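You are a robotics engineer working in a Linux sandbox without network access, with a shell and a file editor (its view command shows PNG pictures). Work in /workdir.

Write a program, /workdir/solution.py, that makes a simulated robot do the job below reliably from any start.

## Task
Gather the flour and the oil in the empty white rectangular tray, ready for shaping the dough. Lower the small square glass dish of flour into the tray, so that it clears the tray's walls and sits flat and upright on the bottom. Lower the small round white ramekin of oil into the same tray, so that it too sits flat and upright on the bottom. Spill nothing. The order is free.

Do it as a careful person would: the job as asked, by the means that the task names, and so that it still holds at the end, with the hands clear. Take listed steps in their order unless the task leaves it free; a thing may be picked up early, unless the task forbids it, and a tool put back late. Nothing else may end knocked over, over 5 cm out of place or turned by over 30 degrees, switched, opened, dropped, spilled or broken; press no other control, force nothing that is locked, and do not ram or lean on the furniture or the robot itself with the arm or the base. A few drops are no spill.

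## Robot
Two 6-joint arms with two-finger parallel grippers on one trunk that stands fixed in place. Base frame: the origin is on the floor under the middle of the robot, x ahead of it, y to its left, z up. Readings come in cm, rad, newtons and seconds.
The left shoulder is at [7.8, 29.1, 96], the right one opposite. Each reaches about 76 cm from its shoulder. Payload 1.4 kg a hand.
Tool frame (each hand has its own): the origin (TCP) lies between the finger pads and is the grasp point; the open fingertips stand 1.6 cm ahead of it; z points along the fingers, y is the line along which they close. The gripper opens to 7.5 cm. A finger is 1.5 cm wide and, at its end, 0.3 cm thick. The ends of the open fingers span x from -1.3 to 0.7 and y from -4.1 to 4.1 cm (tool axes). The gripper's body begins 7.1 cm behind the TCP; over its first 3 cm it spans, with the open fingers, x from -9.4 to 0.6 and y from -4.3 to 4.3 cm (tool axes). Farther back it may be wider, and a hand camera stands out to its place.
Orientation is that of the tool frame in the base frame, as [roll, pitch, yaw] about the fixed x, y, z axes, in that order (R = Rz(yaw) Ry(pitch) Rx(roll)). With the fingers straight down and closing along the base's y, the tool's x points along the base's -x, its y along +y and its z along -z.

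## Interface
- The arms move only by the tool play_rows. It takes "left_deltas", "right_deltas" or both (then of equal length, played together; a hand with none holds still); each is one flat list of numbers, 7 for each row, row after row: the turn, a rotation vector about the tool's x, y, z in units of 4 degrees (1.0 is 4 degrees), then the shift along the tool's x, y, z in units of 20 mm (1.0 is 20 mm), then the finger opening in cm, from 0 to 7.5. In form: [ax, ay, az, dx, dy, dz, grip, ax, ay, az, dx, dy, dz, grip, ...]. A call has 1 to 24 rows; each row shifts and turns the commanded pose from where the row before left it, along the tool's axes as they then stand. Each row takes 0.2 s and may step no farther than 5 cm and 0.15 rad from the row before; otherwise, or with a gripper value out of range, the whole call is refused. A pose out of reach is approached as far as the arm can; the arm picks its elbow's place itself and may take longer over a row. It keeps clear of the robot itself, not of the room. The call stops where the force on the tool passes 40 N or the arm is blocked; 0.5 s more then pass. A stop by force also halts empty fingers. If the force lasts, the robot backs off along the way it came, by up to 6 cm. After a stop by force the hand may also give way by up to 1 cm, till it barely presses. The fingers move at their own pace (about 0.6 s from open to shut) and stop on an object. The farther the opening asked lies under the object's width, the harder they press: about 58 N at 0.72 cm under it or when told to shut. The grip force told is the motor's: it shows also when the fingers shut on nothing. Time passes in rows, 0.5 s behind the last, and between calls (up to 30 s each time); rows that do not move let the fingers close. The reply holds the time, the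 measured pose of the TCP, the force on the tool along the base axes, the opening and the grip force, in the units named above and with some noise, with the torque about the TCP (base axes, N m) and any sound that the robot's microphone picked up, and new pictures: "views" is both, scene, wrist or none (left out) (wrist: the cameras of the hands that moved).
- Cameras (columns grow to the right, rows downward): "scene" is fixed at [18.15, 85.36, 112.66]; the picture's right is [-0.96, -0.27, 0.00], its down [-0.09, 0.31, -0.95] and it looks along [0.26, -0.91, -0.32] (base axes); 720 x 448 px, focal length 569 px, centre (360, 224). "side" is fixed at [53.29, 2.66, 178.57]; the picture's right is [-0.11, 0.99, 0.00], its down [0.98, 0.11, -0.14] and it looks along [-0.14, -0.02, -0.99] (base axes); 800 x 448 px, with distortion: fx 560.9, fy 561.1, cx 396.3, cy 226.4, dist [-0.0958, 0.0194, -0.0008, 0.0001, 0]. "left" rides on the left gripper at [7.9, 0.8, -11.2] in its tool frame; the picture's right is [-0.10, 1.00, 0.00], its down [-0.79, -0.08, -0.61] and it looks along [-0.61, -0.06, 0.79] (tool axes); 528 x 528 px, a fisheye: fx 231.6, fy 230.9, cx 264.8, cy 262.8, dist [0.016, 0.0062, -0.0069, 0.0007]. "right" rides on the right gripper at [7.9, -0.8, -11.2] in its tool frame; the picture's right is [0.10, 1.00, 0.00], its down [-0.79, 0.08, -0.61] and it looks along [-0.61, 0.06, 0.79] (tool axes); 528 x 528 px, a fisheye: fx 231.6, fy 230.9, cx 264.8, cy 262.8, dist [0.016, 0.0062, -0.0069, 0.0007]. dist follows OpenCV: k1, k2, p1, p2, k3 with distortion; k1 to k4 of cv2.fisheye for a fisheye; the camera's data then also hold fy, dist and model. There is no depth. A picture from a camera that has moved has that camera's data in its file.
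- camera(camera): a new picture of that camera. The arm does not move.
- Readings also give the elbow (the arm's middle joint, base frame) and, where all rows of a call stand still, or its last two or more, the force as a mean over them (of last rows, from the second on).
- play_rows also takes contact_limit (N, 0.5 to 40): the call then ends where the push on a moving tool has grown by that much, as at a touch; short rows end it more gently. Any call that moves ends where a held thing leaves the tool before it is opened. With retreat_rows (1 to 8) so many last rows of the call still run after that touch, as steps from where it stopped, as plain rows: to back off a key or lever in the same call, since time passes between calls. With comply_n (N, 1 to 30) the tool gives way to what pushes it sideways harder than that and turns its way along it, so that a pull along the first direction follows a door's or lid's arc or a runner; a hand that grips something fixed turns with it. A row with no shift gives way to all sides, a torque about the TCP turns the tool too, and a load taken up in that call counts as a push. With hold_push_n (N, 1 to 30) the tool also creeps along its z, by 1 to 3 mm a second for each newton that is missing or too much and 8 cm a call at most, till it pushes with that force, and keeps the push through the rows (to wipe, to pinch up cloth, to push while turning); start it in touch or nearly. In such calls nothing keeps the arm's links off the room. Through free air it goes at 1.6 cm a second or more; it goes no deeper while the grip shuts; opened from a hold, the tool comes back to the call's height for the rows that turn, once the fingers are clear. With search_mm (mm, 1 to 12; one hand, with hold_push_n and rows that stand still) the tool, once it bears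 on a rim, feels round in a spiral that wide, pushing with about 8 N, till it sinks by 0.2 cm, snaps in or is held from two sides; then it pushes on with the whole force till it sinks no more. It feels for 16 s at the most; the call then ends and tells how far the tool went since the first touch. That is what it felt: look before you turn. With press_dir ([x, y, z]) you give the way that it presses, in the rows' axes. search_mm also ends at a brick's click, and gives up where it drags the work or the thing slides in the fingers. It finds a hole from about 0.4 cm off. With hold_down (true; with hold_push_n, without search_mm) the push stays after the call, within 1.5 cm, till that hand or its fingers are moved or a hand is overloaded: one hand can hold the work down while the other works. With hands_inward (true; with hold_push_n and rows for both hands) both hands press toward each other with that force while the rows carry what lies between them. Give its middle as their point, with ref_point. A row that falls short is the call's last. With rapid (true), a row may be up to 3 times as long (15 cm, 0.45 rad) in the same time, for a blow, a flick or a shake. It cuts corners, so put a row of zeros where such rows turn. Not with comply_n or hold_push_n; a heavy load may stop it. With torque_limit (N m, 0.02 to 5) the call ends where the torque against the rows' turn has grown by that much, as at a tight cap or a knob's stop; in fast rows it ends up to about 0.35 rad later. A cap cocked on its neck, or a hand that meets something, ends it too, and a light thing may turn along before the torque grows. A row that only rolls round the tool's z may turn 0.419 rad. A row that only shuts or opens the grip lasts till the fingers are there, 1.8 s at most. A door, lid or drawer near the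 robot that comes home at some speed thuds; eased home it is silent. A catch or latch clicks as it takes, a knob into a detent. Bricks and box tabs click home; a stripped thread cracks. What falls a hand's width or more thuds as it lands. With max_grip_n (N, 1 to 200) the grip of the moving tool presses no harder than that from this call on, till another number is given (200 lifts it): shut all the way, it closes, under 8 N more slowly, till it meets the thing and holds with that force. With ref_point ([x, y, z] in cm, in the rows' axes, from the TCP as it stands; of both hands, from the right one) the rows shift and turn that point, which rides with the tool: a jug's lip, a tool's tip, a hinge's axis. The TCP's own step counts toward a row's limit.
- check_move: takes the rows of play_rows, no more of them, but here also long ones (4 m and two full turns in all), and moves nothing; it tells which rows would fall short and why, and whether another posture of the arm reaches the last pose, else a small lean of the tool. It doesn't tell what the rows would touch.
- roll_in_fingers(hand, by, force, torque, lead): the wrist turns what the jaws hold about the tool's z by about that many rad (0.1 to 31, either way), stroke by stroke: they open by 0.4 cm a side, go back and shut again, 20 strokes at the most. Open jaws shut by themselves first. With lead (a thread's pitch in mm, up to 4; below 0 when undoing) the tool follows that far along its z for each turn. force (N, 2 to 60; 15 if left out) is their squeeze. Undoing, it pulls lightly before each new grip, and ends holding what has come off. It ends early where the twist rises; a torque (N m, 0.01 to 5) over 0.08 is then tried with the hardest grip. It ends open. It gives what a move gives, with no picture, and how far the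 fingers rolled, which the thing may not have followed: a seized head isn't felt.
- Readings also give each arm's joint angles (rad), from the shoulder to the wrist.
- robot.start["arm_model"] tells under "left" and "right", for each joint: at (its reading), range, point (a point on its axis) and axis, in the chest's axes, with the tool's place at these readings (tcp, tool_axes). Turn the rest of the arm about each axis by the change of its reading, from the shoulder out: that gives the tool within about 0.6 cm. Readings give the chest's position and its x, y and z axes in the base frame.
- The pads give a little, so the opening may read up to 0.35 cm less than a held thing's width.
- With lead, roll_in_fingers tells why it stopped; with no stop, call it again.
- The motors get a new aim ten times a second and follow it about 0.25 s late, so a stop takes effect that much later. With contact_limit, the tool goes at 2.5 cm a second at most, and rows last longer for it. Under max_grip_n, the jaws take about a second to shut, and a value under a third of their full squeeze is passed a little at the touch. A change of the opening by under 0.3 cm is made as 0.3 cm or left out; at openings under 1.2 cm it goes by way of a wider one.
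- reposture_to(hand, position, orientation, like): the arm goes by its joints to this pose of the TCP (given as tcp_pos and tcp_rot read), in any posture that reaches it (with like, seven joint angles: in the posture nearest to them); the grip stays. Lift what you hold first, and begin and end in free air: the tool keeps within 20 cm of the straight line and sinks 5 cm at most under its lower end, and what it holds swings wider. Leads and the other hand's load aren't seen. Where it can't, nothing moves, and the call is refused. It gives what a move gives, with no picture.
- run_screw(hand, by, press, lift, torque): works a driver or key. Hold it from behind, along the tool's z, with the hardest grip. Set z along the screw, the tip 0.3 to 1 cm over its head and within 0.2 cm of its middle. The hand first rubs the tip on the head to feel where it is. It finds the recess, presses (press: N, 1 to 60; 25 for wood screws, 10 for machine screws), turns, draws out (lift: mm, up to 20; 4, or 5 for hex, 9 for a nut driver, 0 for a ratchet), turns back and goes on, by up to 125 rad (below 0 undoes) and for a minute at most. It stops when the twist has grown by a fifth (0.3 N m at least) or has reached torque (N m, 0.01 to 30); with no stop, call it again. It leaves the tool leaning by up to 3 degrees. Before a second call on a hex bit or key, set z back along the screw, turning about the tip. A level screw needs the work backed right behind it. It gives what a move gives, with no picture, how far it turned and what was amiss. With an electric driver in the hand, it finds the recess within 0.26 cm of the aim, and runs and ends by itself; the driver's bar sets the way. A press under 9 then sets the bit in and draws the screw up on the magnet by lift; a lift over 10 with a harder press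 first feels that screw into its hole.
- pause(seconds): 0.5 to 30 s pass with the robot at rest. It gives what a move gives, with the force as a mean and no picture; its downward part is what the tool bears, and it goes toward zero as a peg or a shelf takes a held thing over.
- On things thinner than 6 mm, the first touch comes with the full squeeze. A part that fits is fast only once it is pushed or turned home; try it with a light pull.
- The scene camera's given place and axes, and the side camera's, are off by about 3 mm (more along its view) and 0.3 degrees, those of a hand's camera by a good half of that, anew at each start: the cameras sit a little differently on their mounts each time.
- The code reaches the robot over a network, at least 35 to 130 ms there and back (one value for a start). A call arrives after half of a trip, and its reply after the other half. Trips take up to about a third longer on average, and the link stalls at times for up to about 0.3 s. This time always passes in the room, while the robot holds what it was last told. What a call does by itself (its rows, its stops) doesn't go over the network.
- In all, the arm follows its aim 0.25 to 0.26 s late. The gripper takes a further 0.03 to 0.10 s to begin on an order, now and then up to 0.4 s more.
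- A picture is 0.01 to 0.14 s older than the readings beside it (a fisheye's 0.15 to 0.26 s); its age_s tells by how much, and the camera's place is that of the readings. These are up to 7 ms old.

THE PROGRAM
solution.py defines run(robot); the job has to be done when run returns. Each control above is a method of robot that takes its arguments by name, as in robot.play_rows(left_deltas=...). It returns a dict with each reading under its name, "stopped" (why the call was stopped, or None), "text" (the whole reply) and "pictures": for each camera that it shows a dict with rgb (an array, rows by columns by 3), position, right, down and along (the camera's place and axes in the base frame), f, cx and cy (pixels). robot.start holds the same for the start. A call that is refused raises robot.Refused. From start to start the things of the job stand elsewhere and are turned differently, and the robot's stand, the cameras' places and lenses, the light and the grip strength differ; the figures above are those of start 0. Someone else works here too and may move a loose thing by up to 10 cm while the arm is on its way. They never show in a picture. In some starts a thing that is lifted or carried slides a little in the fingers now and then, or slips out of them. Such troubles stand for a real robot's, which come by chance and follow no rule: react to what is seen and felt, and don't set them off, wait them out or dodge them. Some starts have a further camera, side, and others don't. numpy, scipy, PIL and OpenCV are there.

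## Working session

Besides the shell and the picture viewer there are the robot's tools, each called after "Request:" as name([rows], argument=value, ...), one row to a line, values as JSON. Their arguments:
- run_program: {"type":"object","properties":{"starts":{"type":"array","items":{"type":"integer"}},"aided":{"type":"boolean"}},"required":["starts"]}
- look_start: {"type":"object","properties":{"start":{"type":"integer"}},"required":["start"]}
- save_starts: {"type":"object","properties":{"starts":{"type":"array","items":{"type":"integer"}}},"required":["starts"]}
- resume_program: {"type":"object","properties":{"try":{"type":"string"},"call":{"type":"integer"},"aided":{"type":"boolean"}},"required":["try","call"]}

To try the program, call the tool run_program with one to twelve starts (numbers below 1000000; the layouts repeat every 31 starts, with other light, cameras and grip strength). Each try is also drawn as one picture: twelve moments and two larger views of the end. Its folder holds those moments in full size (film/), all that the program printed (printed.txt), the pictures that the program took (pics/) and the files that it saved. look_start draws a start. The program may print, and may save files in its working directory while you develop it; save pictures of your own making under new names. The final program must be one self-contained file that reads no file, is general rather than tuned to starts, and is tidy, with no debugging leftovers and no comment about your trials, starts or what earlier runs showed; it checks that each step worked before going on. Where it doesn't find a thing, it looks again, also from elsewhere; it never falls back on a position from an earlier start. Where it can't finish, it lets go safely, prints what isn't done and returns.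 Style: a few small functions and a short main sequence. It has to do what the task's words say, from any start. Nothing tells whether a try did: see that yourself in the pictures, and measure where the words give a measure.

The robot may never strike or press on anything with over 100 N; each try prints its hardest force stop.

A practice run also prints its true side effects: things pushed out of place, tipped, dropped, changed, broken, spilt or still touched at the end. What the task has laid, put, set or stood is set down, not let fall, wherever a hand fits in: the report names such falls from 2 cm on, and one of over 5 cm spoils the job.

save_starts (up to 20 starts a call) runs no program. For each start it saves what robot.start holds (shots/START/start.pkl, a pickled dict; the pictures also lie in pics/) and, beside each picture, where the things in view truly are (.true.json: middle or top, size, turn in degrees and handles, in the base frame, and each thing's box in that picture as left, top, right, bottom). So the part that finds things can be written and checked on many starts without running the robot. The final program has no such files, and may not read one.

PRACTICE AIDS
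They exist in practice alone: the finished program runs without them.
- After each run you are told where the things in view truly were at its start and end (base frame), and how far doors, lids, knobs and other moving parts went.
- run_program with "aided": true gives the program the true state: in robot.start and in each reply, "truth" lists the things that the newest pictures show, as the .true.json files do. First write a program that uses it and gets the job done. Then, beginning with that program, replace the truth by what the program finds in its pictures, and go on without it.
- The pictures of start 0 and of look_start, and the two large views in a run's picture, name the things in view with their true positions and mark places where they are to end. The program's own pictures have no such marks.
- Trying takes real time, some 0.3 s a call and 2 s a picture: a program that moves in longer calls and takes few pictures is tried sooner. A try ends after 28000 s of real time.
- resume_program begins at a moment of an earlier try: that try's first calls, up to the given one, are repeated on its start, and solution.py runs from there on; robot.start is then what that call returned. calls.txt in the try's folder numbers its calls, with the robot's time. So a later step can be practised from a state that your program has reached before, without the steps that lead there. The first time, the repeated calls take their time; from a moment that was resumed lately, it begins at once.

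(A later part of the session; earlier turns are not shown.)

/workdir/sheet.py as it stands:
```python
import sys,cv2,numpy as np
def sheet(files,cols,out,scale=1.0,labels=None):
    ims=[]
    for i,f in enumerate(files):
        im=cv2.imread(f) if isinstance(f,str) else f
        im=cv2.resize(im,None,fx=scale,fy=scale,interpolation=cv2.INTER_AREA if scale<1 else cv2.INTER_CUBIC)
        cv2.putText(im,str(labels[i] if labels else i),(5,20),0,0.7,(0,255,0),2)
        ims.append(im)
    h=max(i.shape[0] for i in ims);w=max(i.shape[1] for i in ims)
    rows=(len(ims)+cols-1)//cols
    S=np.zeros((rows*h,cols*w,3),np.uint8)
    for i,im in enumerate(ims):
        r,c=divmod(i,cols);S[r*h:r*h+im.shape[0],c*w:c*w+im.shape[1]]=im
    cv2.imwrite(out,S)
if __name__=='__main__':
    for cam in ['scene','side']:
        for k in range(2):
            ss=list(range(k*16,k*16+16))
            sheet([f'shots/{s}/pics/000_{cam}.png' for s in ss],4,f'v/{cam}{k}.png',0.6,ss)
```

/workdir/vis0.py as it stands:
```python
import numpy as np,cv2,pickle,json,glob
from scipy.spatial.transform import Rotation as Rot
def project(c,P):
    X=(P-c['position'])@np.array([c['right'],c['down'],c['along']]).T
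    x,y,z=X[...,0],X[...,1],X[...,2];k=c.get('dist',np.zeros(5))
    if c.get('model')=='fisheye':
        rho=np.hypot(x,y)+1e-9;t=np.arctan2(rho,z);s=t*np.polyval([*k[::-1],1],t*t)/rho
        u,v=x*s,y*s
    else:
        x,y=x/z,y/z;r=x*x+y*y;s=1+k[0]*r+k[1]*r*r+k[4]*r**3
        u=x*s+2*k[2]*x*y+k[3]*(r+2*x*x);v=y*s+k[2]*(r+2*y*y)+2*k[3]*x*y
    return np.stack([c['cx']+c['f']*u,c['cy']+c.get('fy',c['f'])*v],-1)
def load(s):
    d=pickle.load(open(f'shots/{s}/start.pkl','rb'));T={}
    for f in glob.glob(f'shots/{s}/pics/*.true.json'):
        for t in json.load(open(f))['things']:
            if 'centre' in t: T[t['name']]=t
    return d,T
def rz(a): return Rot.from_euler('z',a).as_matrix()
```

Request:
run_program(starts=[0,10,4,6], aided=true)

```text
start 0: the program ran to its end; ended at 72 s after 39 calls; force stops 0; side effects: none; picture: runs/005_start0/film.png
truly, at the start (base frame, cm): flour tub middle [47.2, 6.8, 78.6], turned -31.0 degrees; dough tray top [49.1, 27.7, 76.4], turned 101.0 degrees; oil dish middle [58.7, -22.1, 78.3], turned 6.0 degrees; dough tray middle [49.1, 27.7, 78.5], turned 101.0 degrees
truly, at the end (base frame, cm): flour tub middle [46.9, 7.2, 78.6], turned -29.0 degrees; dough tray top [49.1, 27.7, 76.4], turned 101.0 degrees; oil dish middle [58.9, -22.4, 78.3], turned 10.0 degrees; dough tray middle [49.1, 27.7, 78.5], turned 101.0 degrees; pizza pan middle [54.0, -58.0, 76.9], turned -90.0 degrees
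] T [-0.04, 0.04, -0.04] g 3.05 0.1 
oil dish hover+ t 47.1 p [ 58.06 -17.96  84.05] err [-0.02  0.1   0.43] [ 0.1  -0.09 -0.25] F [-4.6, -1.2, 0.0] T [0.0, 0.01, -0.03] g 3.05 0.1 
oil dish hover pic t 48.0 p [ 58.07 -17.97  84.05] err [-0.01  0.09  0.43] [ 0.1  -0.09 -0.25] F [-4.1, -0.8, 0.5] T [-0.03, 0.03, -0.03] g 3.05 0.0 
oil dish down t 49.5 p [ 58.21 -17.92  80.92] err [0.23 0.09 0.92] [ 0.31 -0.64 -0.21] F [0.5, 0.4, 1.9] T [0.01, 0.06, -0.01] g 3.05 0.1 
oil dish down+ t 50.3 p [ 57.9  -17.95  79.76] err [0.15 0.16 0.68] [ 0.28 -0.47 -0.15] F [5.4, 1.0, 1.4] T [-0.02, 0.08, -0.01] g 3.05 0.2 
oil dish down pic t 51.1 p [ 57.89 -17.97  79.7 ] err [0.14 0.14 0.62] [ 0.17 -0.49 -0.25] F [1.1, -0.7, 1.3] T [-0.02, 0.05, 0.01] g 3.05 0.1 
shut t 53.2 p [ 57.91 -17.96  79.7 ] err [0.16 0.15 0.62] [ 0.07 -0.57  0.11] F [0.3, 0.5, 2.1] T [-0.02, 0.13, -0.01] g 0.57 58.5 
   ==> [[59.0, -22.1, 78.3], 10.0, 0, [76.0, 80.7]]
lift t 55.9 p [ 56.87 -18.3   83.84] err [-0.88 -0.19 -2.24] [-0.59  2.87 -0.03] F [-5.7, -1.9, -3.5] T [0.01, -0.05, -0.08] g 0.57 58.3 
   ==> [[57.8, -22.4, 82.4], 10.0, 3, [79.8, 85.0]]
hold t 59.8 p [ 56.9  -18.26  83.93] err [-0.85 -0.15 -2.15] [-0.58  2.75  0.09] F [-0.9, 0.4, -4.3] T [0.06, -0.06, 0.0] g 0.57 57.5 
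   ==> [[57.9, -22.3, 82.4], 10.0, 3, [79.9, 85.0]]
roll t 61.6 p [ 57.05 -18.08  85.15] err [-0.7   0.03 -0.93] [0.79 2.05 0.02] F [-7.0, -2.0, -4.0] T [0.15, 0.05, 0.04] g 0.57 58.1 
   ==> [[58.2, -22.4, 84.3], 10.0, 9, [81.2, 87.5]]
oil dish lower t 64.1 p [ 57.59 -17.89  80.26] err [-0.39  0.12 -0.04] [0.97 1.27 0.03] F [-8.3, -3.3, -0.4] T [0.1, 0.04, 0.01] g 0.57 58.4 
oil dish lower+ t 65.0 p [ 57.76 -17.96  79.77] err [-0.61  0.18 -0.57] [ 0.88  1.65 -0.09] F [-13.7, -4.0, -1.0] T [0.13, -0.03, -0.03] g 0.57 57.8 
oil dish lower pic t 65.8 p [ 57.78 -17.93  79.81] err [-0.59  0.21 -0.53] [ 0.91  1.54 -0.09] F [-7.3, -2.7, -2.3] T [0.15, 0.01, 0.0] g 0.57 58.1 
   ==> [[58.9, -22.2, 79.0], 10.0, 9, [75.9, 82.1]]
open t 67.5 p [ 58.11 -18.11  79.95] err [-0.26  0.03 -0.39] [ 0.14  0.77 -0.01] F [-2.4, -0.7, -1.2] T [0.03, 0.01, -0.03] g 2.48 0.0 
   ==> [[58.9, -22.4, 78.3], 10.0, 0, [76.0, 80.6]]
up t 69.0 p [ 58.17 -18.1   87.8 ] err [-0.2   0.04 -0.54] [0.19 0.55 0.11] F [5.2, 1.4, -0.4] T [0.04, -0.01, 0.01] g 2.48 0.1 
   ==> [[58.9, -22.4, 78.3], 10.0, 0, [76.0, 80.6]]
park t 71.5 p [ 35.06 -37.85 104.56] err [ 0.08 -0.09 -0.44] [-0.18  0.75  0.03] F [1.0, 0.1, -2.2] T [-0.09, -0.03, -0.05] g 2.48 0.0

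start 10: the program crashed; ended at 40 s after 22 calls; force stops 0; side effects: none; picture: runs/005_start10/film.png
truly, at the start (base frame, cm): flour tub middle [54.2, 0.6, 78.6], turned -93.0 degrees; dough tray top [35.1, 17.3, 76.4], turned 43.0 degrees; oil dish middle [74.7, -4.2, 78.3], turned -138.0 degrees; dough tray middle [35.1, 17.3, 78.5], turned 43.0 degrees; flowered plate middle [50.8, 39.2, 76.9], turned -45.0 degrees; mozzarella piece middle [62.0, 20.3, 79.4], turned -35.0 degrees; mozzarella piece middle [61.1, 23.7, 79.0], turned -55.0 degrees; mozzarella piece middle [63.8, 18.7, 79.5], turned -42.0 degrees; mozzarella piece middle [63.3, 22.0, 79.1], turned -47.0 degrees; mozzarella crumb middle [61.0, 29.3, 77.3], turned -30.0 degrees; mozzarella piece middle [63.5, 23.2, 77.8], turned -59.0 degrees; mozzarella piece middle [64.2, 20.3, 77.8], turned -43.0 degrees; mozzarella crumb middle [62.9, 25.8, 76.9], turned -43.0 degrees; square bowl middle [65.0, 24.7, 80.4], turned -45.0 degrees; mozzarella piece middle [66.0, 21.8, 80.1], turned -11.0 degrees; mozzarella piece middle [65.9, 18.5, 78.4], turned -53.0 degrees
truly, at the end (base frame, cm): flour tub middle [53.9, 1.7, 78.6], turned -94.0 degrees; dough tray top [35.1, 17.3, 76.4], turned 43.0 degrees; oil dish middle [74.7, -4.2, 78.3], turned -138.0 degrees; flowered plate middle [50.8, 39.2, 76.9], turned -45.0 degrees; bottle cap middle [64.6, 53.2, 106.1], turned 59.0 degrees; dough tray middle [35.1, 17.3, 78.5], turned 43.0 degrees; wooden spoon middle [24.7, 60.1, 76.8], turned -49.0 degrees; pastry brush middle [17.0, 56.6, 76.6], turned -40.0 degrees; pepper mill middle [41.0, 67.9, 85.0], turned -45.0 degrees; olive oil bottle middle [64.6, 53.2, 91.3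], turned 59.0 degrees; basil sprig middle [60.5, 36.0, 78.6], turned -52.0 degrees; flour spoon middle [29.3, 66.1, 76.9], turned -42.0 degrees; mozzarella crumb middle [61.0, 29.3, 77.3], turned -30.0 degrees; mozzarella piece middle [61.1, 23.7, 79.0], turned -55.0 degrees; mozzarella piece middle [62.0, 20.3, 79.4], turned -35.0 degrees; mozzarella crumb middle [62.9, 25.8, 76.9], turned -43.0 degrees
1, -0.06, 0.0] g 3.0 0.1 
flour tub down t 19.3 p [54.5   5.43 80.44] err [ 0.04 -0.11 -0.06] [ 0.09 -0.   -0.15] F [7.2, -3.5, 1.8] T [-0.05, 0.05, -0.01] g 3.0 0.0 
flour tub down pic t 20.1 p [54.5   5.43 80.44] err [ 0.04 -0.11 -0.06] [ 0.09 -0.   -0.15] F [5.4, -2.6, 0.6] T [-0.01, 0.05, -0.01] g 3.0 0.0 
shut t 21.8 p [54.71  4.65 81.4 ] err [ 0.25 -0.89  0.9 ] [-2.48 -0.56 -0.52] F [1.5, -0.1, 2.9] T [-0.41, -0.06, -0.08] g 0.61 54.7 
   ==> [[54.2, 0.5, 79.1], -96.0, 6, [75.9, 82.2]]
lift t 24.4 p [53.83  5.85 86.38] err [-0.63  0.31 -1.12] [ 1.11  1.83 -0.18] F [-13.3, 7.6, -5.5] T [0.05, -0.06, 0.04] g 0.61 54.6 
   ==> [[53.4, 2.0, 83.5], -95.0, 13, [79.6, 87.5]]
hold t 28.2 p [53.85  5.86 86.41] err [-0.61  0.32 -1.09] [ 1.11  1.72 -0.18] F [-8.0, 2.8, -5.1] T [0.09, -0.04, 0.02] g 0.61 54.7 
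   ==> [[53.4, 2.0, 83.5], -95.0, 13, [79.6, 87.5]]
roll t 30.0 p [53.65  6.31 85.01] err [-0.81  0.77 -2.49] [ 3.04  2.78 -0.1 ] F [15.6, -7.7, -2.2] T [0.3, -0.02, 0.0] g 0.61 55.6 
   ==> [[53.1, 2.1, 82.6], -95.0, 6, [79.2, 86.0]]
flour tub lower t 32.6 p [53.91  6.15 80.62] err [-0.55  0.61 -0.18] [ 1.07  1.41 -0.15] F [4.5, -1.5, 2.2] T [-0.11, 0.21, -0.16] g 0.61 55.0 
flour tub lower+ t 33.3 p [54.19  5.77 80.63] err [-0.82  0.83 -0.35] [ 1.07  1.3  -0.34] F [-9.1, 4.9, 0.2] T [0.02, 0.01, -0.11] g 0.61 55.3 
flour tub lower pic t 34.1 p [54.2   5.77 80.64] err [-0.81  0.83 -0.34] [ 0.96  1.3  -0.37] F [-9.8, 4.3, -0.7] T [-0.09, 0.01, -0.14] g 0.61 55.5 
   ==> [[53.9, 1.7, 78.7], -94.0, 2, [76.0, 81.5]]
open t 35.7 p [54.98  5.39 81.25] err [-0.03  0.45  0.27] [ 0.32 -0.02 -0.01] F [-0.5, 1.0, 0.2] T [0.07, 0.02, -0.02] g 2.51 0.1 
   ==> [[53.9, 1.7, 78.6], -94.0, 0, [76.0, 81.2]]
up t 37.0 p [55.09  5.19 88.95] err [ 0.08  0.25 -0.03] [-0.   -0.43  0.1 ] F [3.3, -0.4, -0.2] T [-0.03, -0.06, 0.01] g 2.51 0.0 
   ==> [[53.9, 1.7, 78.6], -94.0, 0, [76.0, 81.2]]
park t 39.8 p [ 35.04  37.78 104.45] err [ 0.06  0.02 -0.55] [0.14 0.68 0.18] F [-0.9, -1.2, -4.2] T [0.07, -0.05, 0.03] g 2.51 0.0 
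Traceback (most recent call last):
  File "solution.py", line 99, in run
    _,hand,p,R,side,tl,yaw=pick(T,name);a=A[hand];print(name,hand,p,side,tl,np.degrees(yaw))
    ^^^^^^^^^^^^^^^^^^^^^^
TypeError: cannot unpack non-iterable NoneType object

start 4: the program ran to its end; ended at 76 s after 41 calls; force stops 0; side effects: none; picture: runs/005_start4/film.png
truly, at the start (base frame, cm): flour tub middle [69.4, -7.3, 78.6], turned 18.0 degrees; dough tray top [40.1, 16.2, 76.4], turned -123.0 degrees; oil dish middle [64.6, -24.2, 78.3], turned 118.0 degrees; dough tray middle [40.1, 16.2, 78.5], turned -123.0 degrees; mozzarella piece middle [65.5, 16.8, 79.4], turned -35.0 degrees; mozzarella piece middle [64.6, 20.2, 79.0], turned -55.0 degrees
truly, at the end (base frame, cm): flour tub middle [69.5, -7.2, 78.6], turned 17.0 degrees; dough tray top [40.1, 16.2, 76.4], turned -123.0 degrees; oil dish middle [65.1, -24.0, 78.3], turned 126.0 degrees; wooden spoon middle [28.3, 56.6, 76.8], turned -49.0 degrees; pastry brush middle [20.5, 53.0, 76.6], turned -40.0 degrees; flowered plate middle [54.3, 35.6, 76.9], turned -45.0 degrees; bottle cap middle [68.1, 49.7, 106.1], turned 59.0 degrees; pepper mill middle [44.5, 64.4, 85.0], turned -45.0 degrees; dough tray middle [40.1, 16.2, 78.5], turned -123.0 degrees; flour spoon middle [32.9, 62.6, 76.9], turned -42.0 degrees; olive oil bottle middle [68.1, 49.7, 91.3], turned 59.0 degrees; basil sprig middle [64.0, 32.5, 78.6], turned -52.0 degrees; salt shaker middle [41.0, 70.7, 80.4], turned -45.0 degrees; mozzarella piece middle [64.6, 20.2, 79.0], turned -55.0 degrees
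1 
oil dish hover+ t 50.0 p [ 62.99 -20.3   83.06] err [-0.33 -0.29 -2.7 ] [-0.1   0.5   0.13] F [6.1, 0.7, -0.6] T [-0.05, 0.02, 0.02] g 2.99 0.0 
oil dish hover pic t 50.9 p [ 62.98 -20.3   83.05] err [-0.34 -0.29 -2.71] [-0.1   0.5   0.13] F [5.7, -0.3, -0.1] T [-0.01, 0.02, 0.0] g 2.99 0.1 
oil dish down t 52.7 p [ 62.46 -20.49  78.87] err [-0.72 -0.19 -1.13] [-0.1   0.81  0.  ] F [10.5, 1.7, 5.1] T [-0.14, 0.08, 0.0] g 2.99 0.1 
oil dish down+ t 53.8 p [ 63.53 -20.24  79.38] err [-0.37 -0.13 -1.75] [ 0.03 -0.61 -0.  ] F [-11.0, -1.4, 1.1] T [0.0, -0.04, 0.03] g 2.99 0.0 
oil dish down pic t 54.6 p [ 63.54 -20.24  79.39] err [-0.36 -0.13 -1.74] [ 0.07 -0.72 -0.  ] F [-8.6, -1.0, 0.1] T [0.02, -0.04, 0.04] g 2.99 0.1 
shut t 56.5 p [ 63.52 -20.28  79.41] err [-0.38 -0.17 -1.72] [ 0.01 -0.56 -0.  ] F [-8.8, -1.5, -0.1] T [0.01, -0.01, 0.03] g 0.65 53.4 
   ==> [[65.1, -24.1, 78.5], 125.0, 2, [76.0, 80.9]]
lift t 59.2 p [ 63.06 -20.25  85.78] err [-0.84 -0.14 -2.35] [ 0.14  0.77 -0.01] F [-9.4, -1.6, -2.0] T [0.04, -0.1, 0.03] g 0.65 54.0 
   ==> [[63.0, -24.3, 83.0], 125.0, 4, [80.4, 85.6]]
hold t 63.1 p [ 63.1  -20.25  85.8 ] err [-0.8  -0.14 -2.33] [ 0.16  0.71 -0.01] F [-8.6, -1.0, -1.9] T [0.05, -0.09, 0.02] g 0.65 54.2 
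   ==> [[63.8, -24.2, 84.5], 125.0, 2, [82.1, 87.0]]
roll t 65.0 p [ 62.79 -20.19  84.14] err [-1.11 -0.08 -3.99] [ 0.7   2.92 -0.31] F [12.6, 2.2, -3.2] T [0.12, 0.08, -0.05] g 0.65 53.8 
   ==> [[65.0, -23.9, 85.0], 125.0, 10, [81.7, 88.3]]
oil dish lower t 68.1 p [ 61.96 -20.37  79.26] err [-1.22 -0.07 -1.04] [ 0.18  1.62 -0.35] F [10.5, 2.3, 5.6] T [0.02, 0.24, 0.02] g 0.65 54.2 
oil dish lower+ t 69.2 p [ 63.47 -20.18  79.29] err [-0.93  0.05 -2.05] [ 0.21  0.81 -0.27] F [-15.2, -2.6, -0.5] T [0.08, -0.05, -0.05] g 0.65 54.1 
oil dish lower pic t 70.0 p [ 63.49 -20.16  79.32] err [-0.91  0.07 -2.02] [ 0.21  0.81 -0.15] F [-9.8, -0.9, 0.5] T [0.06, 0.03, -0.01] g 0.65 54.2 
   ==> [[65.0, -23.9, 79.1], 126.0, 11, [75.7, 82.4]]
open t 71.7 p [ 63.52 -20.22  79.34] err [-0.88  0.01 -2.  ] [ 0.06  0.75 -0.17] F [-8.3, -1.4, 0.7] T [0.01, 0.09, 0.01] g 2.56 0.1 
   ==> [[65.1, -24.0, 78.3], 126.0, 0, [76.0, 80.6]]
up t 73.2 p [ 64.2  -20.26  87.79] err [-0.2  -0.03 -1.55] [ 0.39 -1.19 -0.07] F [-7.5, -1.1, -0.6] T [-0.02, -0.14, -0.06] g 2.56 0.2 
   ==> [[65.1, -24.0, 78.3], 126.0, 0, [76.0, 80.6]]
park t 75.9 p [ 35.24 -38.15 103.14] err [ 0.26 -0.39 -1.86] [-0.68 -0.72 -0.23] F [6.9, -0.5, 5.0] T [-0.05, -0.08, -0.06] g 2.56 0.0

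start 6: the program ran to its end; ended at 64 s after 39 calls; force stops 0; side effects: none; picture: runs/005_start6/film.png
truly, at the start (base frame, cm): flour tub middle [46.5, -43.8, 78.6], turned 12.0 degrees; dough tray top [42.1, -7.4, 76.4], turned 152.0 degrees; oil dish middle [47.7, -57.9, 78.3], turned -20.0 degrees; dough tray middle [42.1, -7.4, 78.5], turned 152.0 degrees; mozzarella piece middle [63.4, -31.9, 79.5], turned -87.0 degrees; mozzarella piece middle [63.2, -29.4, 79.4], turned -80.0 degrees; mozzarella piece middle [64.7, -33.5, 78.4], turned -98.0 degrees; mozzarella piece middle [66.4, -34.2, 80.5], turned -89.0 degrees; mozzarella piece middle [64.7, -31.1, 77.8], turned -88.0 degrees; mozzarella piece middle [65.3, -29.2, 79.1], turned -92.0 degrees; mozzarella piece middle [67.1, -31.3, 80.1], turned -56.0 degrees; mozzarella piece middle [64.9, -26.4, 79.0], turned -100.0 degrees; mozzarella piece middle [67.5, -33.9, 78.5], turned -95.0 degrees; mozzarella piece middle [68.8, -34.8, 79.8], turned -91.0 degrees; mozzarella piece middle [67.8, -31.3, 78.6], turned -84.0 degrees; mozzarella piece middle [66.3, -28.5, 77.8], turned -104.0 degrees
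truly, at the end (base frame, cm): flour tub middle [46.3, -43.2, 78.6], turned 13.0 degrees; dough tray top [42.1, -7.4, 76.4], turned 152.0 degrees; oil dish middle [47.8, -57.6, 78.3], turned -16.0 degrees; pastry brush middle [57.0, 28.0, 76.6], turned -85.0 degrees; mozzarella piece middle [63.4, -31.9, 79.5], turned -87.0 degrees; mozzarella piece middle [63.2, -29.4, 79.4], turned -80.0 degrees; mozzarella piece middle [66.4, -34.2, 80.5], turned -89.0 degrees; mozzarella piece middle [64.7, -33.5, 78.4], turned -98.0 degrees; mozzarella piece middle [64.7, -31.1, 77.8], turned -88.0 degrees; mozzarella piece middle [67.1, -31.3, 80.1], turned -56.0 degrees; mozzarella piece middle [65.3, -29.2, 79.1], turned -92.0 degrees; mozzarella piece middle [64.9, -26.4, 79.0], turned -100.0 degrees; dough tray middle [42.1, -7.4, 78.5], turned 152.0 degrees; mozzarella piece middle [67.5, -33.9, 78.5], turned -95.0 degrees; mozzarella piece middle [68.8, -34.8, 79.8], turned -91.0 degrees; mozzarella piece middle [66.3, -28.5, 77.8], turned -104.0 degrees
 -0.5, 1.7] T [0.04, 0.08, 0.02] g 3.01 0.1 
oil dish hover+ t 41.4 p [ 49.81 -54.33  83.94] err [ 0.25 -0.02  0.71] [-0.31 -0.61  0.24] F [6.6, -1.6, 1.7] T [0.05, 0.07, 0.01] g 3.01 0.1 
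oil dish hover pic t 42.2 p [ 49.76 -54.27  83.8 ] err [0.2  0.04 0.57] [-0.28 -0.56  0.3 ] F [1.0, -1.1, 1.2] T [0.06, 0.04, 0.0] g 3.01 0.0 
oil dish down t 43.5 p [ 49.97 -54.38  80.8 ] err [ 0.19 -0.07  0.8 ] [-0.31 -0.61  0.3 ] F [0.8, -0.5, 2.0] T [0.01, 0.08, 0.04] g 3.01 0.0 
oil dish down+ t 44.3 p [ 49.74 -54.27  79.9 ] err [ 0.16 -0.04  0.7 ] [-0.28 -0.56  0.3 ] F [-4.8, 3.5, 2.3] T [-0.03, 0.0, 0.03] g 3.01 0.1 
oil dish down pic t 45.0 p [ 49.77 -54.27  79.91] err [ 0.19 -0.04  0.71] [-0.31 -0.61  0.3 ] F [0.0, -0.7, 1.7] T [0.0, 0.06, 0.04] g 3.01 0.1 
shut t 46.8 p [ 49.71 -54.38  79.89] err [ 0.13 -0.15  0.69] [-0.6  -0.44 -0.11] F [-2.0, 1.8, 3.0] T [-0.23, 0.06, -0.02] g 0.68 54.1 
   ==> [[48.2, -57.6, 78.3], -16.0, 0, [76.0, 80.6]]
lift t 49.4 p [ 48.86 -53.69  84.29] err [-0.72  0.54 -1.91] [1.48 2.39 0.09] F [-5.7, 2.7, -4.9] T [0.02, -0.1, -0.01] g 0.65 53.6 
   ==> [[47.3, -56.9, 82.4], -15.0, 4, [79.7, 85.2]]
hold t 53.2 p [ 48.87 -53.75  84.35] err [-0.71  0.48 -1.85] [1.42 2.29 0.14] F [-0.7, 0.8, -4.8] T [-0.01, -0.06, -0.02] g 0.65 54.0 
   ==> [[47.4, -56.9, 82.5], -15.0, 4, [79.7, 85.2]]
roll t 55.0 p [ 49.07 -53.77  84.97] err [-0.51  0.46 -1.23] [1.85 1.29 0.07] F [-4.5, 1.8, -3.4] T [0.17, 0.01, 0.06] g 0.65 54.0 
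   ==> [[47.4, -57.3, 83.8], -16.0, 8, [80.7, 86.9]]
oil dish lower t 57.4 p [ 49.52 -53.96  80.3 ] err [-0.26  0.35  0.  ] [1.31 0.21 0.14] F [-0.3, -1.0, 0.1] T [0.15, 0.01, 0.01] g 0.65 53.7 
oil dish lower+ t 58.1 p [ 49.52 -54.06  79.93] err [-0.51  0.59 -0.37] [1.44 0.47 0.02] F [-6.3, 2.7, -0.7] T [0.13, -0.07, -0.03] g 0.65 53.9 
oil dish lower pic t 58.9 p [ 49.53 -54.07  79.94] err [-0.5   0.58 -0.36] [1.44 0.47 0.02] F [-6.1, 3.1, -1.5] T [0.11, -0.07, 0.0] g 0.65 54.4 
   ==> [[47.9, -57.5, 78.8], -15.0, 7, [75.7, 81.9]]
open t 60.4 p [ 49.67 -54.29  80.07] err [-0.36  0.36 -0.23] [ 0.96  0.13 -0.01] F [-3.5, 1.9, -0.1] T [0.12, 0.0, 0.0] g 2.44 0.2 
   ==> [[47.8, -57.6, 78.3], -16.0, 0, [76.0, 80.6]]
up t 61.8 p [ 49.8  -54.36  87.35] err [-0.23  0.29 -0.95] [ 0.71  0.96 -0.05] F [-7.0, 3.1, -2.8] T [0.02, -0.11, 0.01] g 2.44 0.1 
   ==> [[47.8, -57.6, 78.3], -16.0, 0, [76.0, 80.6]]
park t 64.0 p [ 34.96 -37.87 104.51] err [-0.02 -0.11 -0.49] [0.01 0.82 0.02] F [-3.1, 0.0, -4.1] T [-0.07, -0.05, 0.03] g 2.44 0.0
```

```bash
cd /workdir; for s in 0 4 6; do grep -E "^(flour tub (left|right)|flour tub down pic|shut|lift|roll|flour tub lower pic|open|   ==>)" runs/005_start$s/printed.txt | head -13 | sed 's/ F \[/ F[/; s/T \[.*\] g/g/' | cut -c1-150; done;  grep -E "^oil dish (left|right)" runs/005_start*/printed.txt; ls runs/005_start4 | head -3; python3 -c "
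from sheet import *
import pickle,glob
ims=[]
for s in [0,10,6]:
  for f in sorted(glob.glob(f'runs/005_start{s}/log*.pkl'))[1:5]:
    d=pickle.load(open(f,'rb'))
    for k,p in d['pictures'].items(): ims.append(cv2.imdecode(p['rgb'],1)[...,::-1].copy())
sheet(ims,4,'v/g.png',0.85)"
```

```text
flour tub left [44.65  2.56 80.5 ] 1 20 -31.0
flour tub down pic t 21.5 p [44.74  2.49 80.34] err [ 0.57 -0.17  0.9 ] [-0.54 -1.07  0.23] F[1.5, 0.3, 2.2] g 3.02 0.0 
shut t 23.3 p [44.92  2.59 80.98] err [ 0.75 -0.07  1.54] [ 0.33 -2.2   0.17] F[0.9, -2.1, 6.0] g 0.62 58.1 
   ==> [[47.4, 7.4, 78.9], -28.0, 4, [75.9, 82.0]]
lift t 26.0 p [43.31  3.03 84.3 ] err [-0.86  0.37 -2.14] [ 1.34  2.61 -0.15] F[1.3, -1.3, -6.2] g 0.6 58.1 
   ==> [[45.5, 7.7, 81.6], -29.0, 12, [77.6, 85.6]]
   ==> [[45.5, 7.7, 81.6], -29.0, 12, [77.6, 85.6]]
roll t 31.7 p [43.34  2.8  85.3 ] err [-0.83  0.14 -1.14] [-0.02  2.55 -0.29] F[-5.6, 6.1, -3.6] g 0.6 57.0 
   ==> [[45.9, 7.7, 83.3], -29.0, 4, [80.2, 86.5]]
flour tub lower pic t 35.9 p [44.34  2.44 80.75] err [-0.84 -0.32 -0.05] [-0.47  1.41 -0.32] F[-5.9, 2.5, -0.9] g 0.6 57.9 
   ==> [[46.8, 7.2, 78.9], -29.0, 3, [75.9, 81.8]]
open t 37.6 p [44.79  2.69 80.82] err [-0.39 -0.07  0.02] [-0.18  0.58  0.26] F[-2.7, 2.7, 0.2] g 2.5 0.5 
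   ==> [[46.8, 7.2, 78.6], -29.0, 0, [76.0, 81.2]]
flour tub right [ 70.93 -12.01  80.5 ] 1 48 18.0
flour tub down pic t 22.3 p [ 70.96 -12.02  80.79] err [0.45 0.08 0.47] [ 0.59 -1.39 -0.05] F[8.1, 3.0, 0.7] g 2.95 0.1 
shut t 24.2 p [ 71.05 -11.51  81.85] err [0.54 0.59 1.53] [ 2.15 -2.05  0.27] F[5.3, 1.5, 2.5] g 0.61 54.5 
   ==> [[69.8, -7.1, 79.2], 17.0, 7, [75.9, 82.5]]
lift t 26.9 p [ 69.26 -12.61  84.94] err [-1.25 -0.51 -2.38] [-1.45  3.61 -0.19] F[-13.8, -3.6, -4.5] g 0.61 53.6 
   ==> [[67.7, -8.5, 81.9], 16.0, 12, [77.8, 85.9]]
   ==> [[67.7, -8.5, 81.9], 16.0, 12, [77.8, 86.0]]
roll t 32.6 p [ 69.05 -12.74  83.32] err [-1.46 -0.64 -4.  ] [-2.94  4.68 -0.21] F[13.6, 3.3, -4.1] g 0.61 53.4 
   ==> [[67.3, -8.1, 80.7], 16.0, 8, [77.2, 84.1]]
flour tub lower pic t 37.2 p [ 71.04 -11.95  80.84] err [-0.24 -0.1   0.27] [-0.5  -0.12  0.37] F[-17.4, -3.8, 0.1] g 0.61 53.7 
   ==> [[69.5, -7.2, 78.7], 17.0, 1, [76.0, 81.4]]
open t 38.9 p [ 71.3  -11.87  81.33] err [ 0.02 -0.02  0.76] [-0.04 -0.64  0.1 ] F[-11.3, -2.3, 1.4] g 2.48 0.2 
   ==> [[69.5, -7.2, 78.6], 17.0, 0, [76.0, 81.2]]
flour tub right [ 45.47 -38.96  80.5 ] -1 20 12.000000000000002
flour tub down pic t 18.3 p [ 45.5  -38.96  80.4 ] err [ 0.4  -0.12  0.64] [-0.26 -0.99  0.24] F[0.6, -0.6, 2.1] g 3.04 0.1 
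shut t 20.0 p [ 45.56 -39.39  80.84] err [ 0.46 -0.55  1.08] [-1.85 -1.22 -0.07] F[-2.6, 2.0, 5.5] g 0.68 53.8 
   ==> [[46.5, -43.9, 78.8], 12.0, 3, [75.9, 81.7]]
lift t 22.6 p [ 43.99 -38.39  85.07] err [-1.11  0.45 -1.69] [1.23 3.07 0.05] F[2.6, -1.5, -5.9] g 0.61 53.6 
   ==> [[44.8, -42.6, 82.2], 13.0, 13, [78.1, 86.2]]
   ==> [[44.8, -42.6, 82.2], 13.0, 13, [78.1, 86.3]]
roll t 28.2 p [ 44.05 -38.28  85.33] err [-1.05  0.56 -1.43] [2.07 2.91 0.13] F[1.8, -0.7, -2.9] g 0.61 54.6 
   ==> [[44.9, -42.8, 83.1], 14.0, 6, [79.7, 86.4]]
flour tub lower pic t 32.1 p [ 45.21 -38.79  80.69] err [-0.67  0.58  0.  ] [1.24 0.97 0.11] F[-3.7, 1.0, 1.6] g 0.61 54.6 
   ==> [[46.3, -43.2, 78.8], 14.0, 2, [75.9, 81.6]]
open t 33.6 p [ 45.5  -39.05  80.78] err [-0.38  0.32  0.09] [0.78 0.19 0.06] F[-2.4, 1.2, 0.2] g 2.52 0.0 
   ==> [[46.3, -43.2, 78.6], 13.0, 0, [76.0, 81.2]]
runs/005_start0/printed.txt:oil dish right [ 57.98 -18.01  80.  ] -1 20 10.0
runs/005_start4/printed.txt:oil dish right [ 63.18 -20.3   80.  ] -1 26 20.0
runs/005_start6/printed.txt:oil dish right [ 49.78 -54.31  80.  ] -1 20 330.0
calls.txt
film
film.png
```

View /workdir/v/g.png

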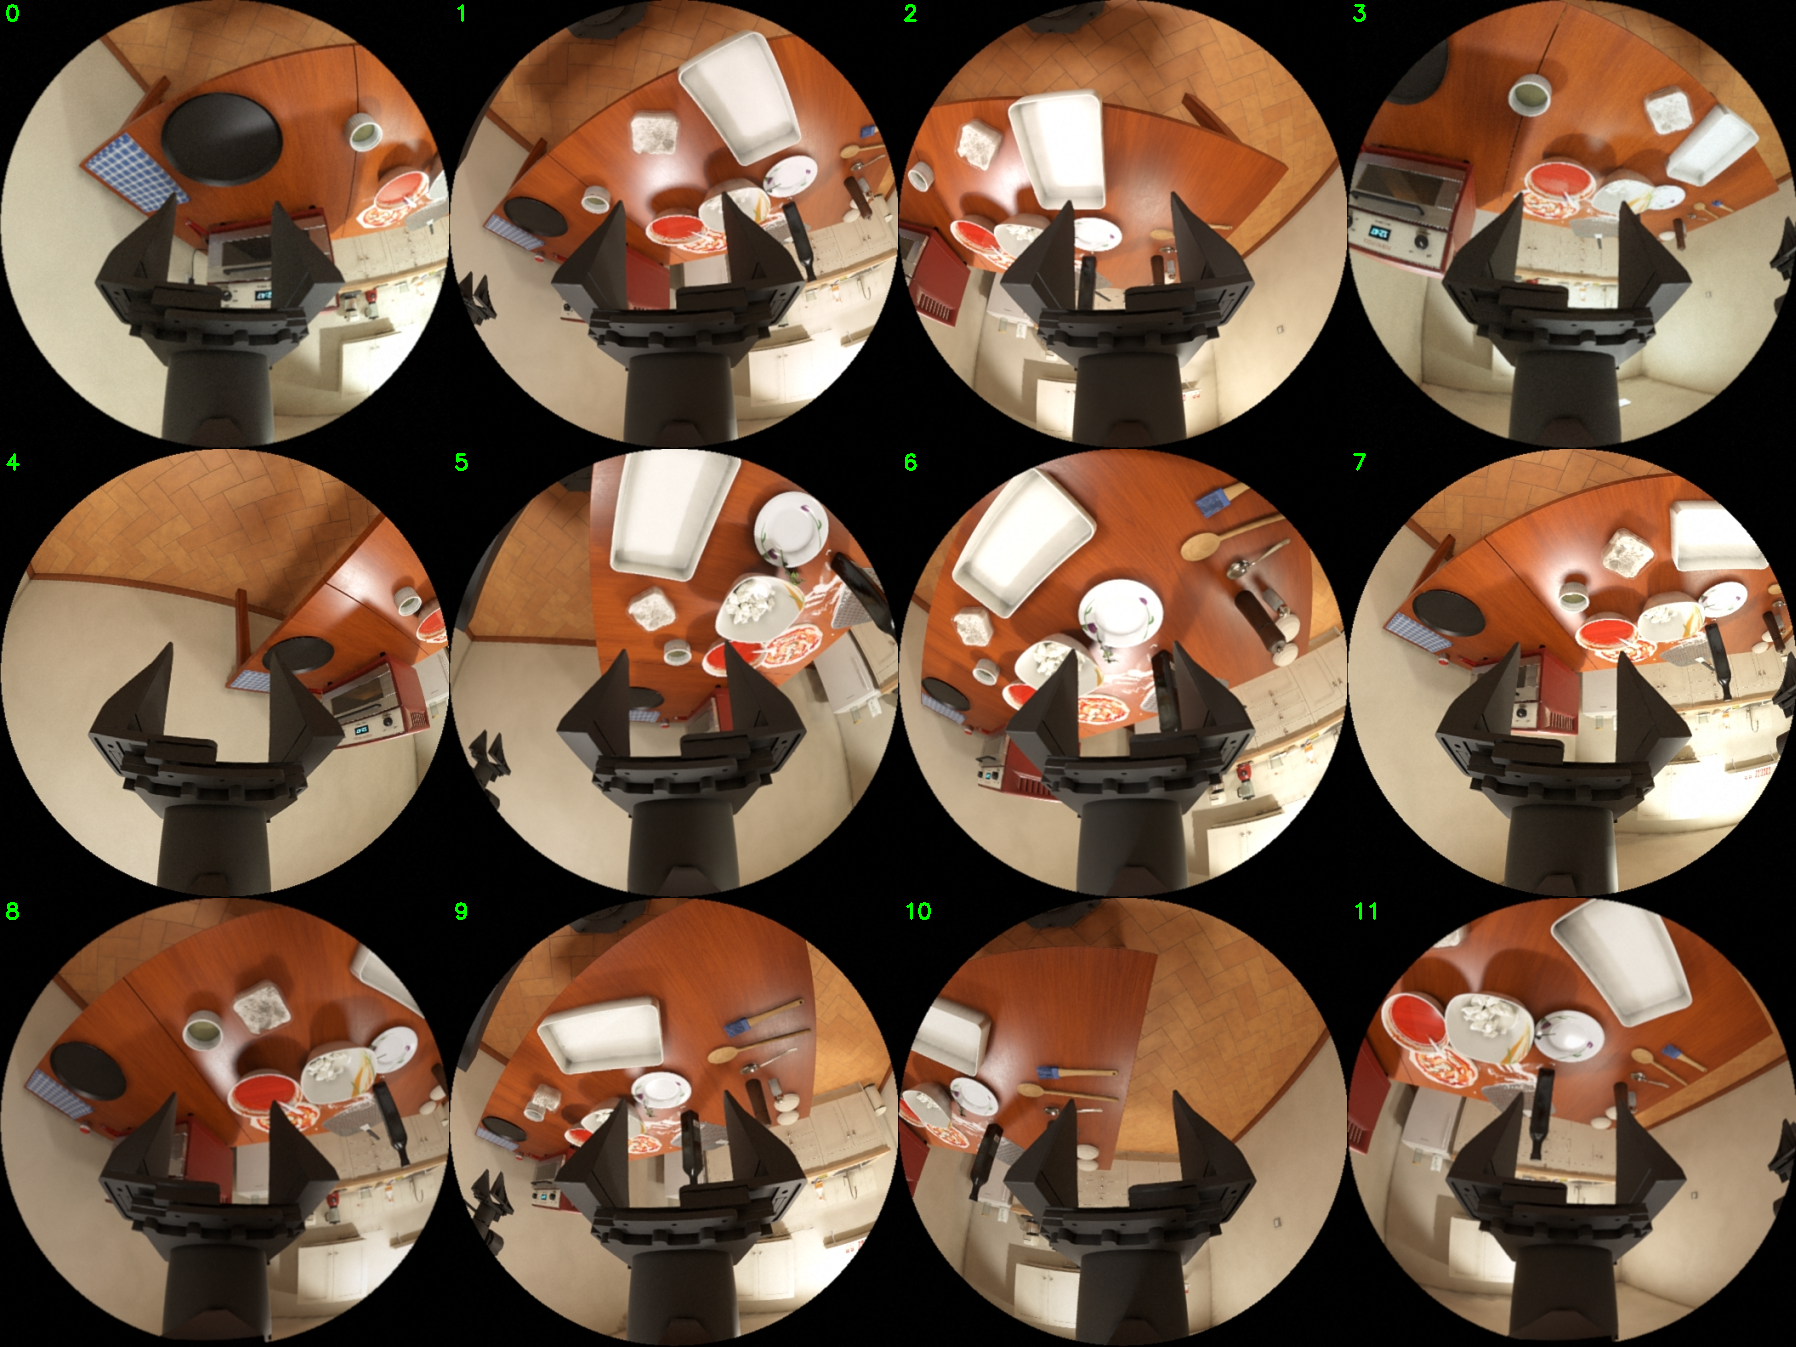

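```bash
cd /workdir; cat >> vis0.py <<'E'
def logs(run,pics=True):
    for f in sorted(glob.glob(f'runs/{run}/log*.pkl')):
        d=pickle.load(open(f,'rb'));d['n']=int(f[-7:-4])
        if pics:
            for p in d['pictures'].values(): p['rgb']=cv2.imdecode(p['rgb'],1)
        yield d
E
python3 -c "
from vis0 import *
from sheet import sheet
ims=[];w=[]
for s,tags in [(0,['flour tub hover pic','flour tub hover']),(4,['flour tub hover']),(10,['flour tub hover']),(6,['oil dish hover']),(4,['oil dish lift'])]:
  for d in logs(f'005_start{s}'):
    if d['tag'] in tags and d['pictures']:
        p=[v for k,v in d['pictures'].items() if k in('left','right')][0]
        im=p['rgb'][70:330,134:394];ims.append(im[...,::-1].copy());f=cv2.GaussianBlur(im.astype(np.float32),(0,0),0.8)
        w.append(cv2.cvtColor(((f[...,2]+4)/(f[...,0]+4)*230).clip(0,255).astype(np.uint8),cv2.COLOR_GRAY2BGR));break
sheet(ims+w,5,'v/g.png',1.4)"
```

```text
(no output)
```

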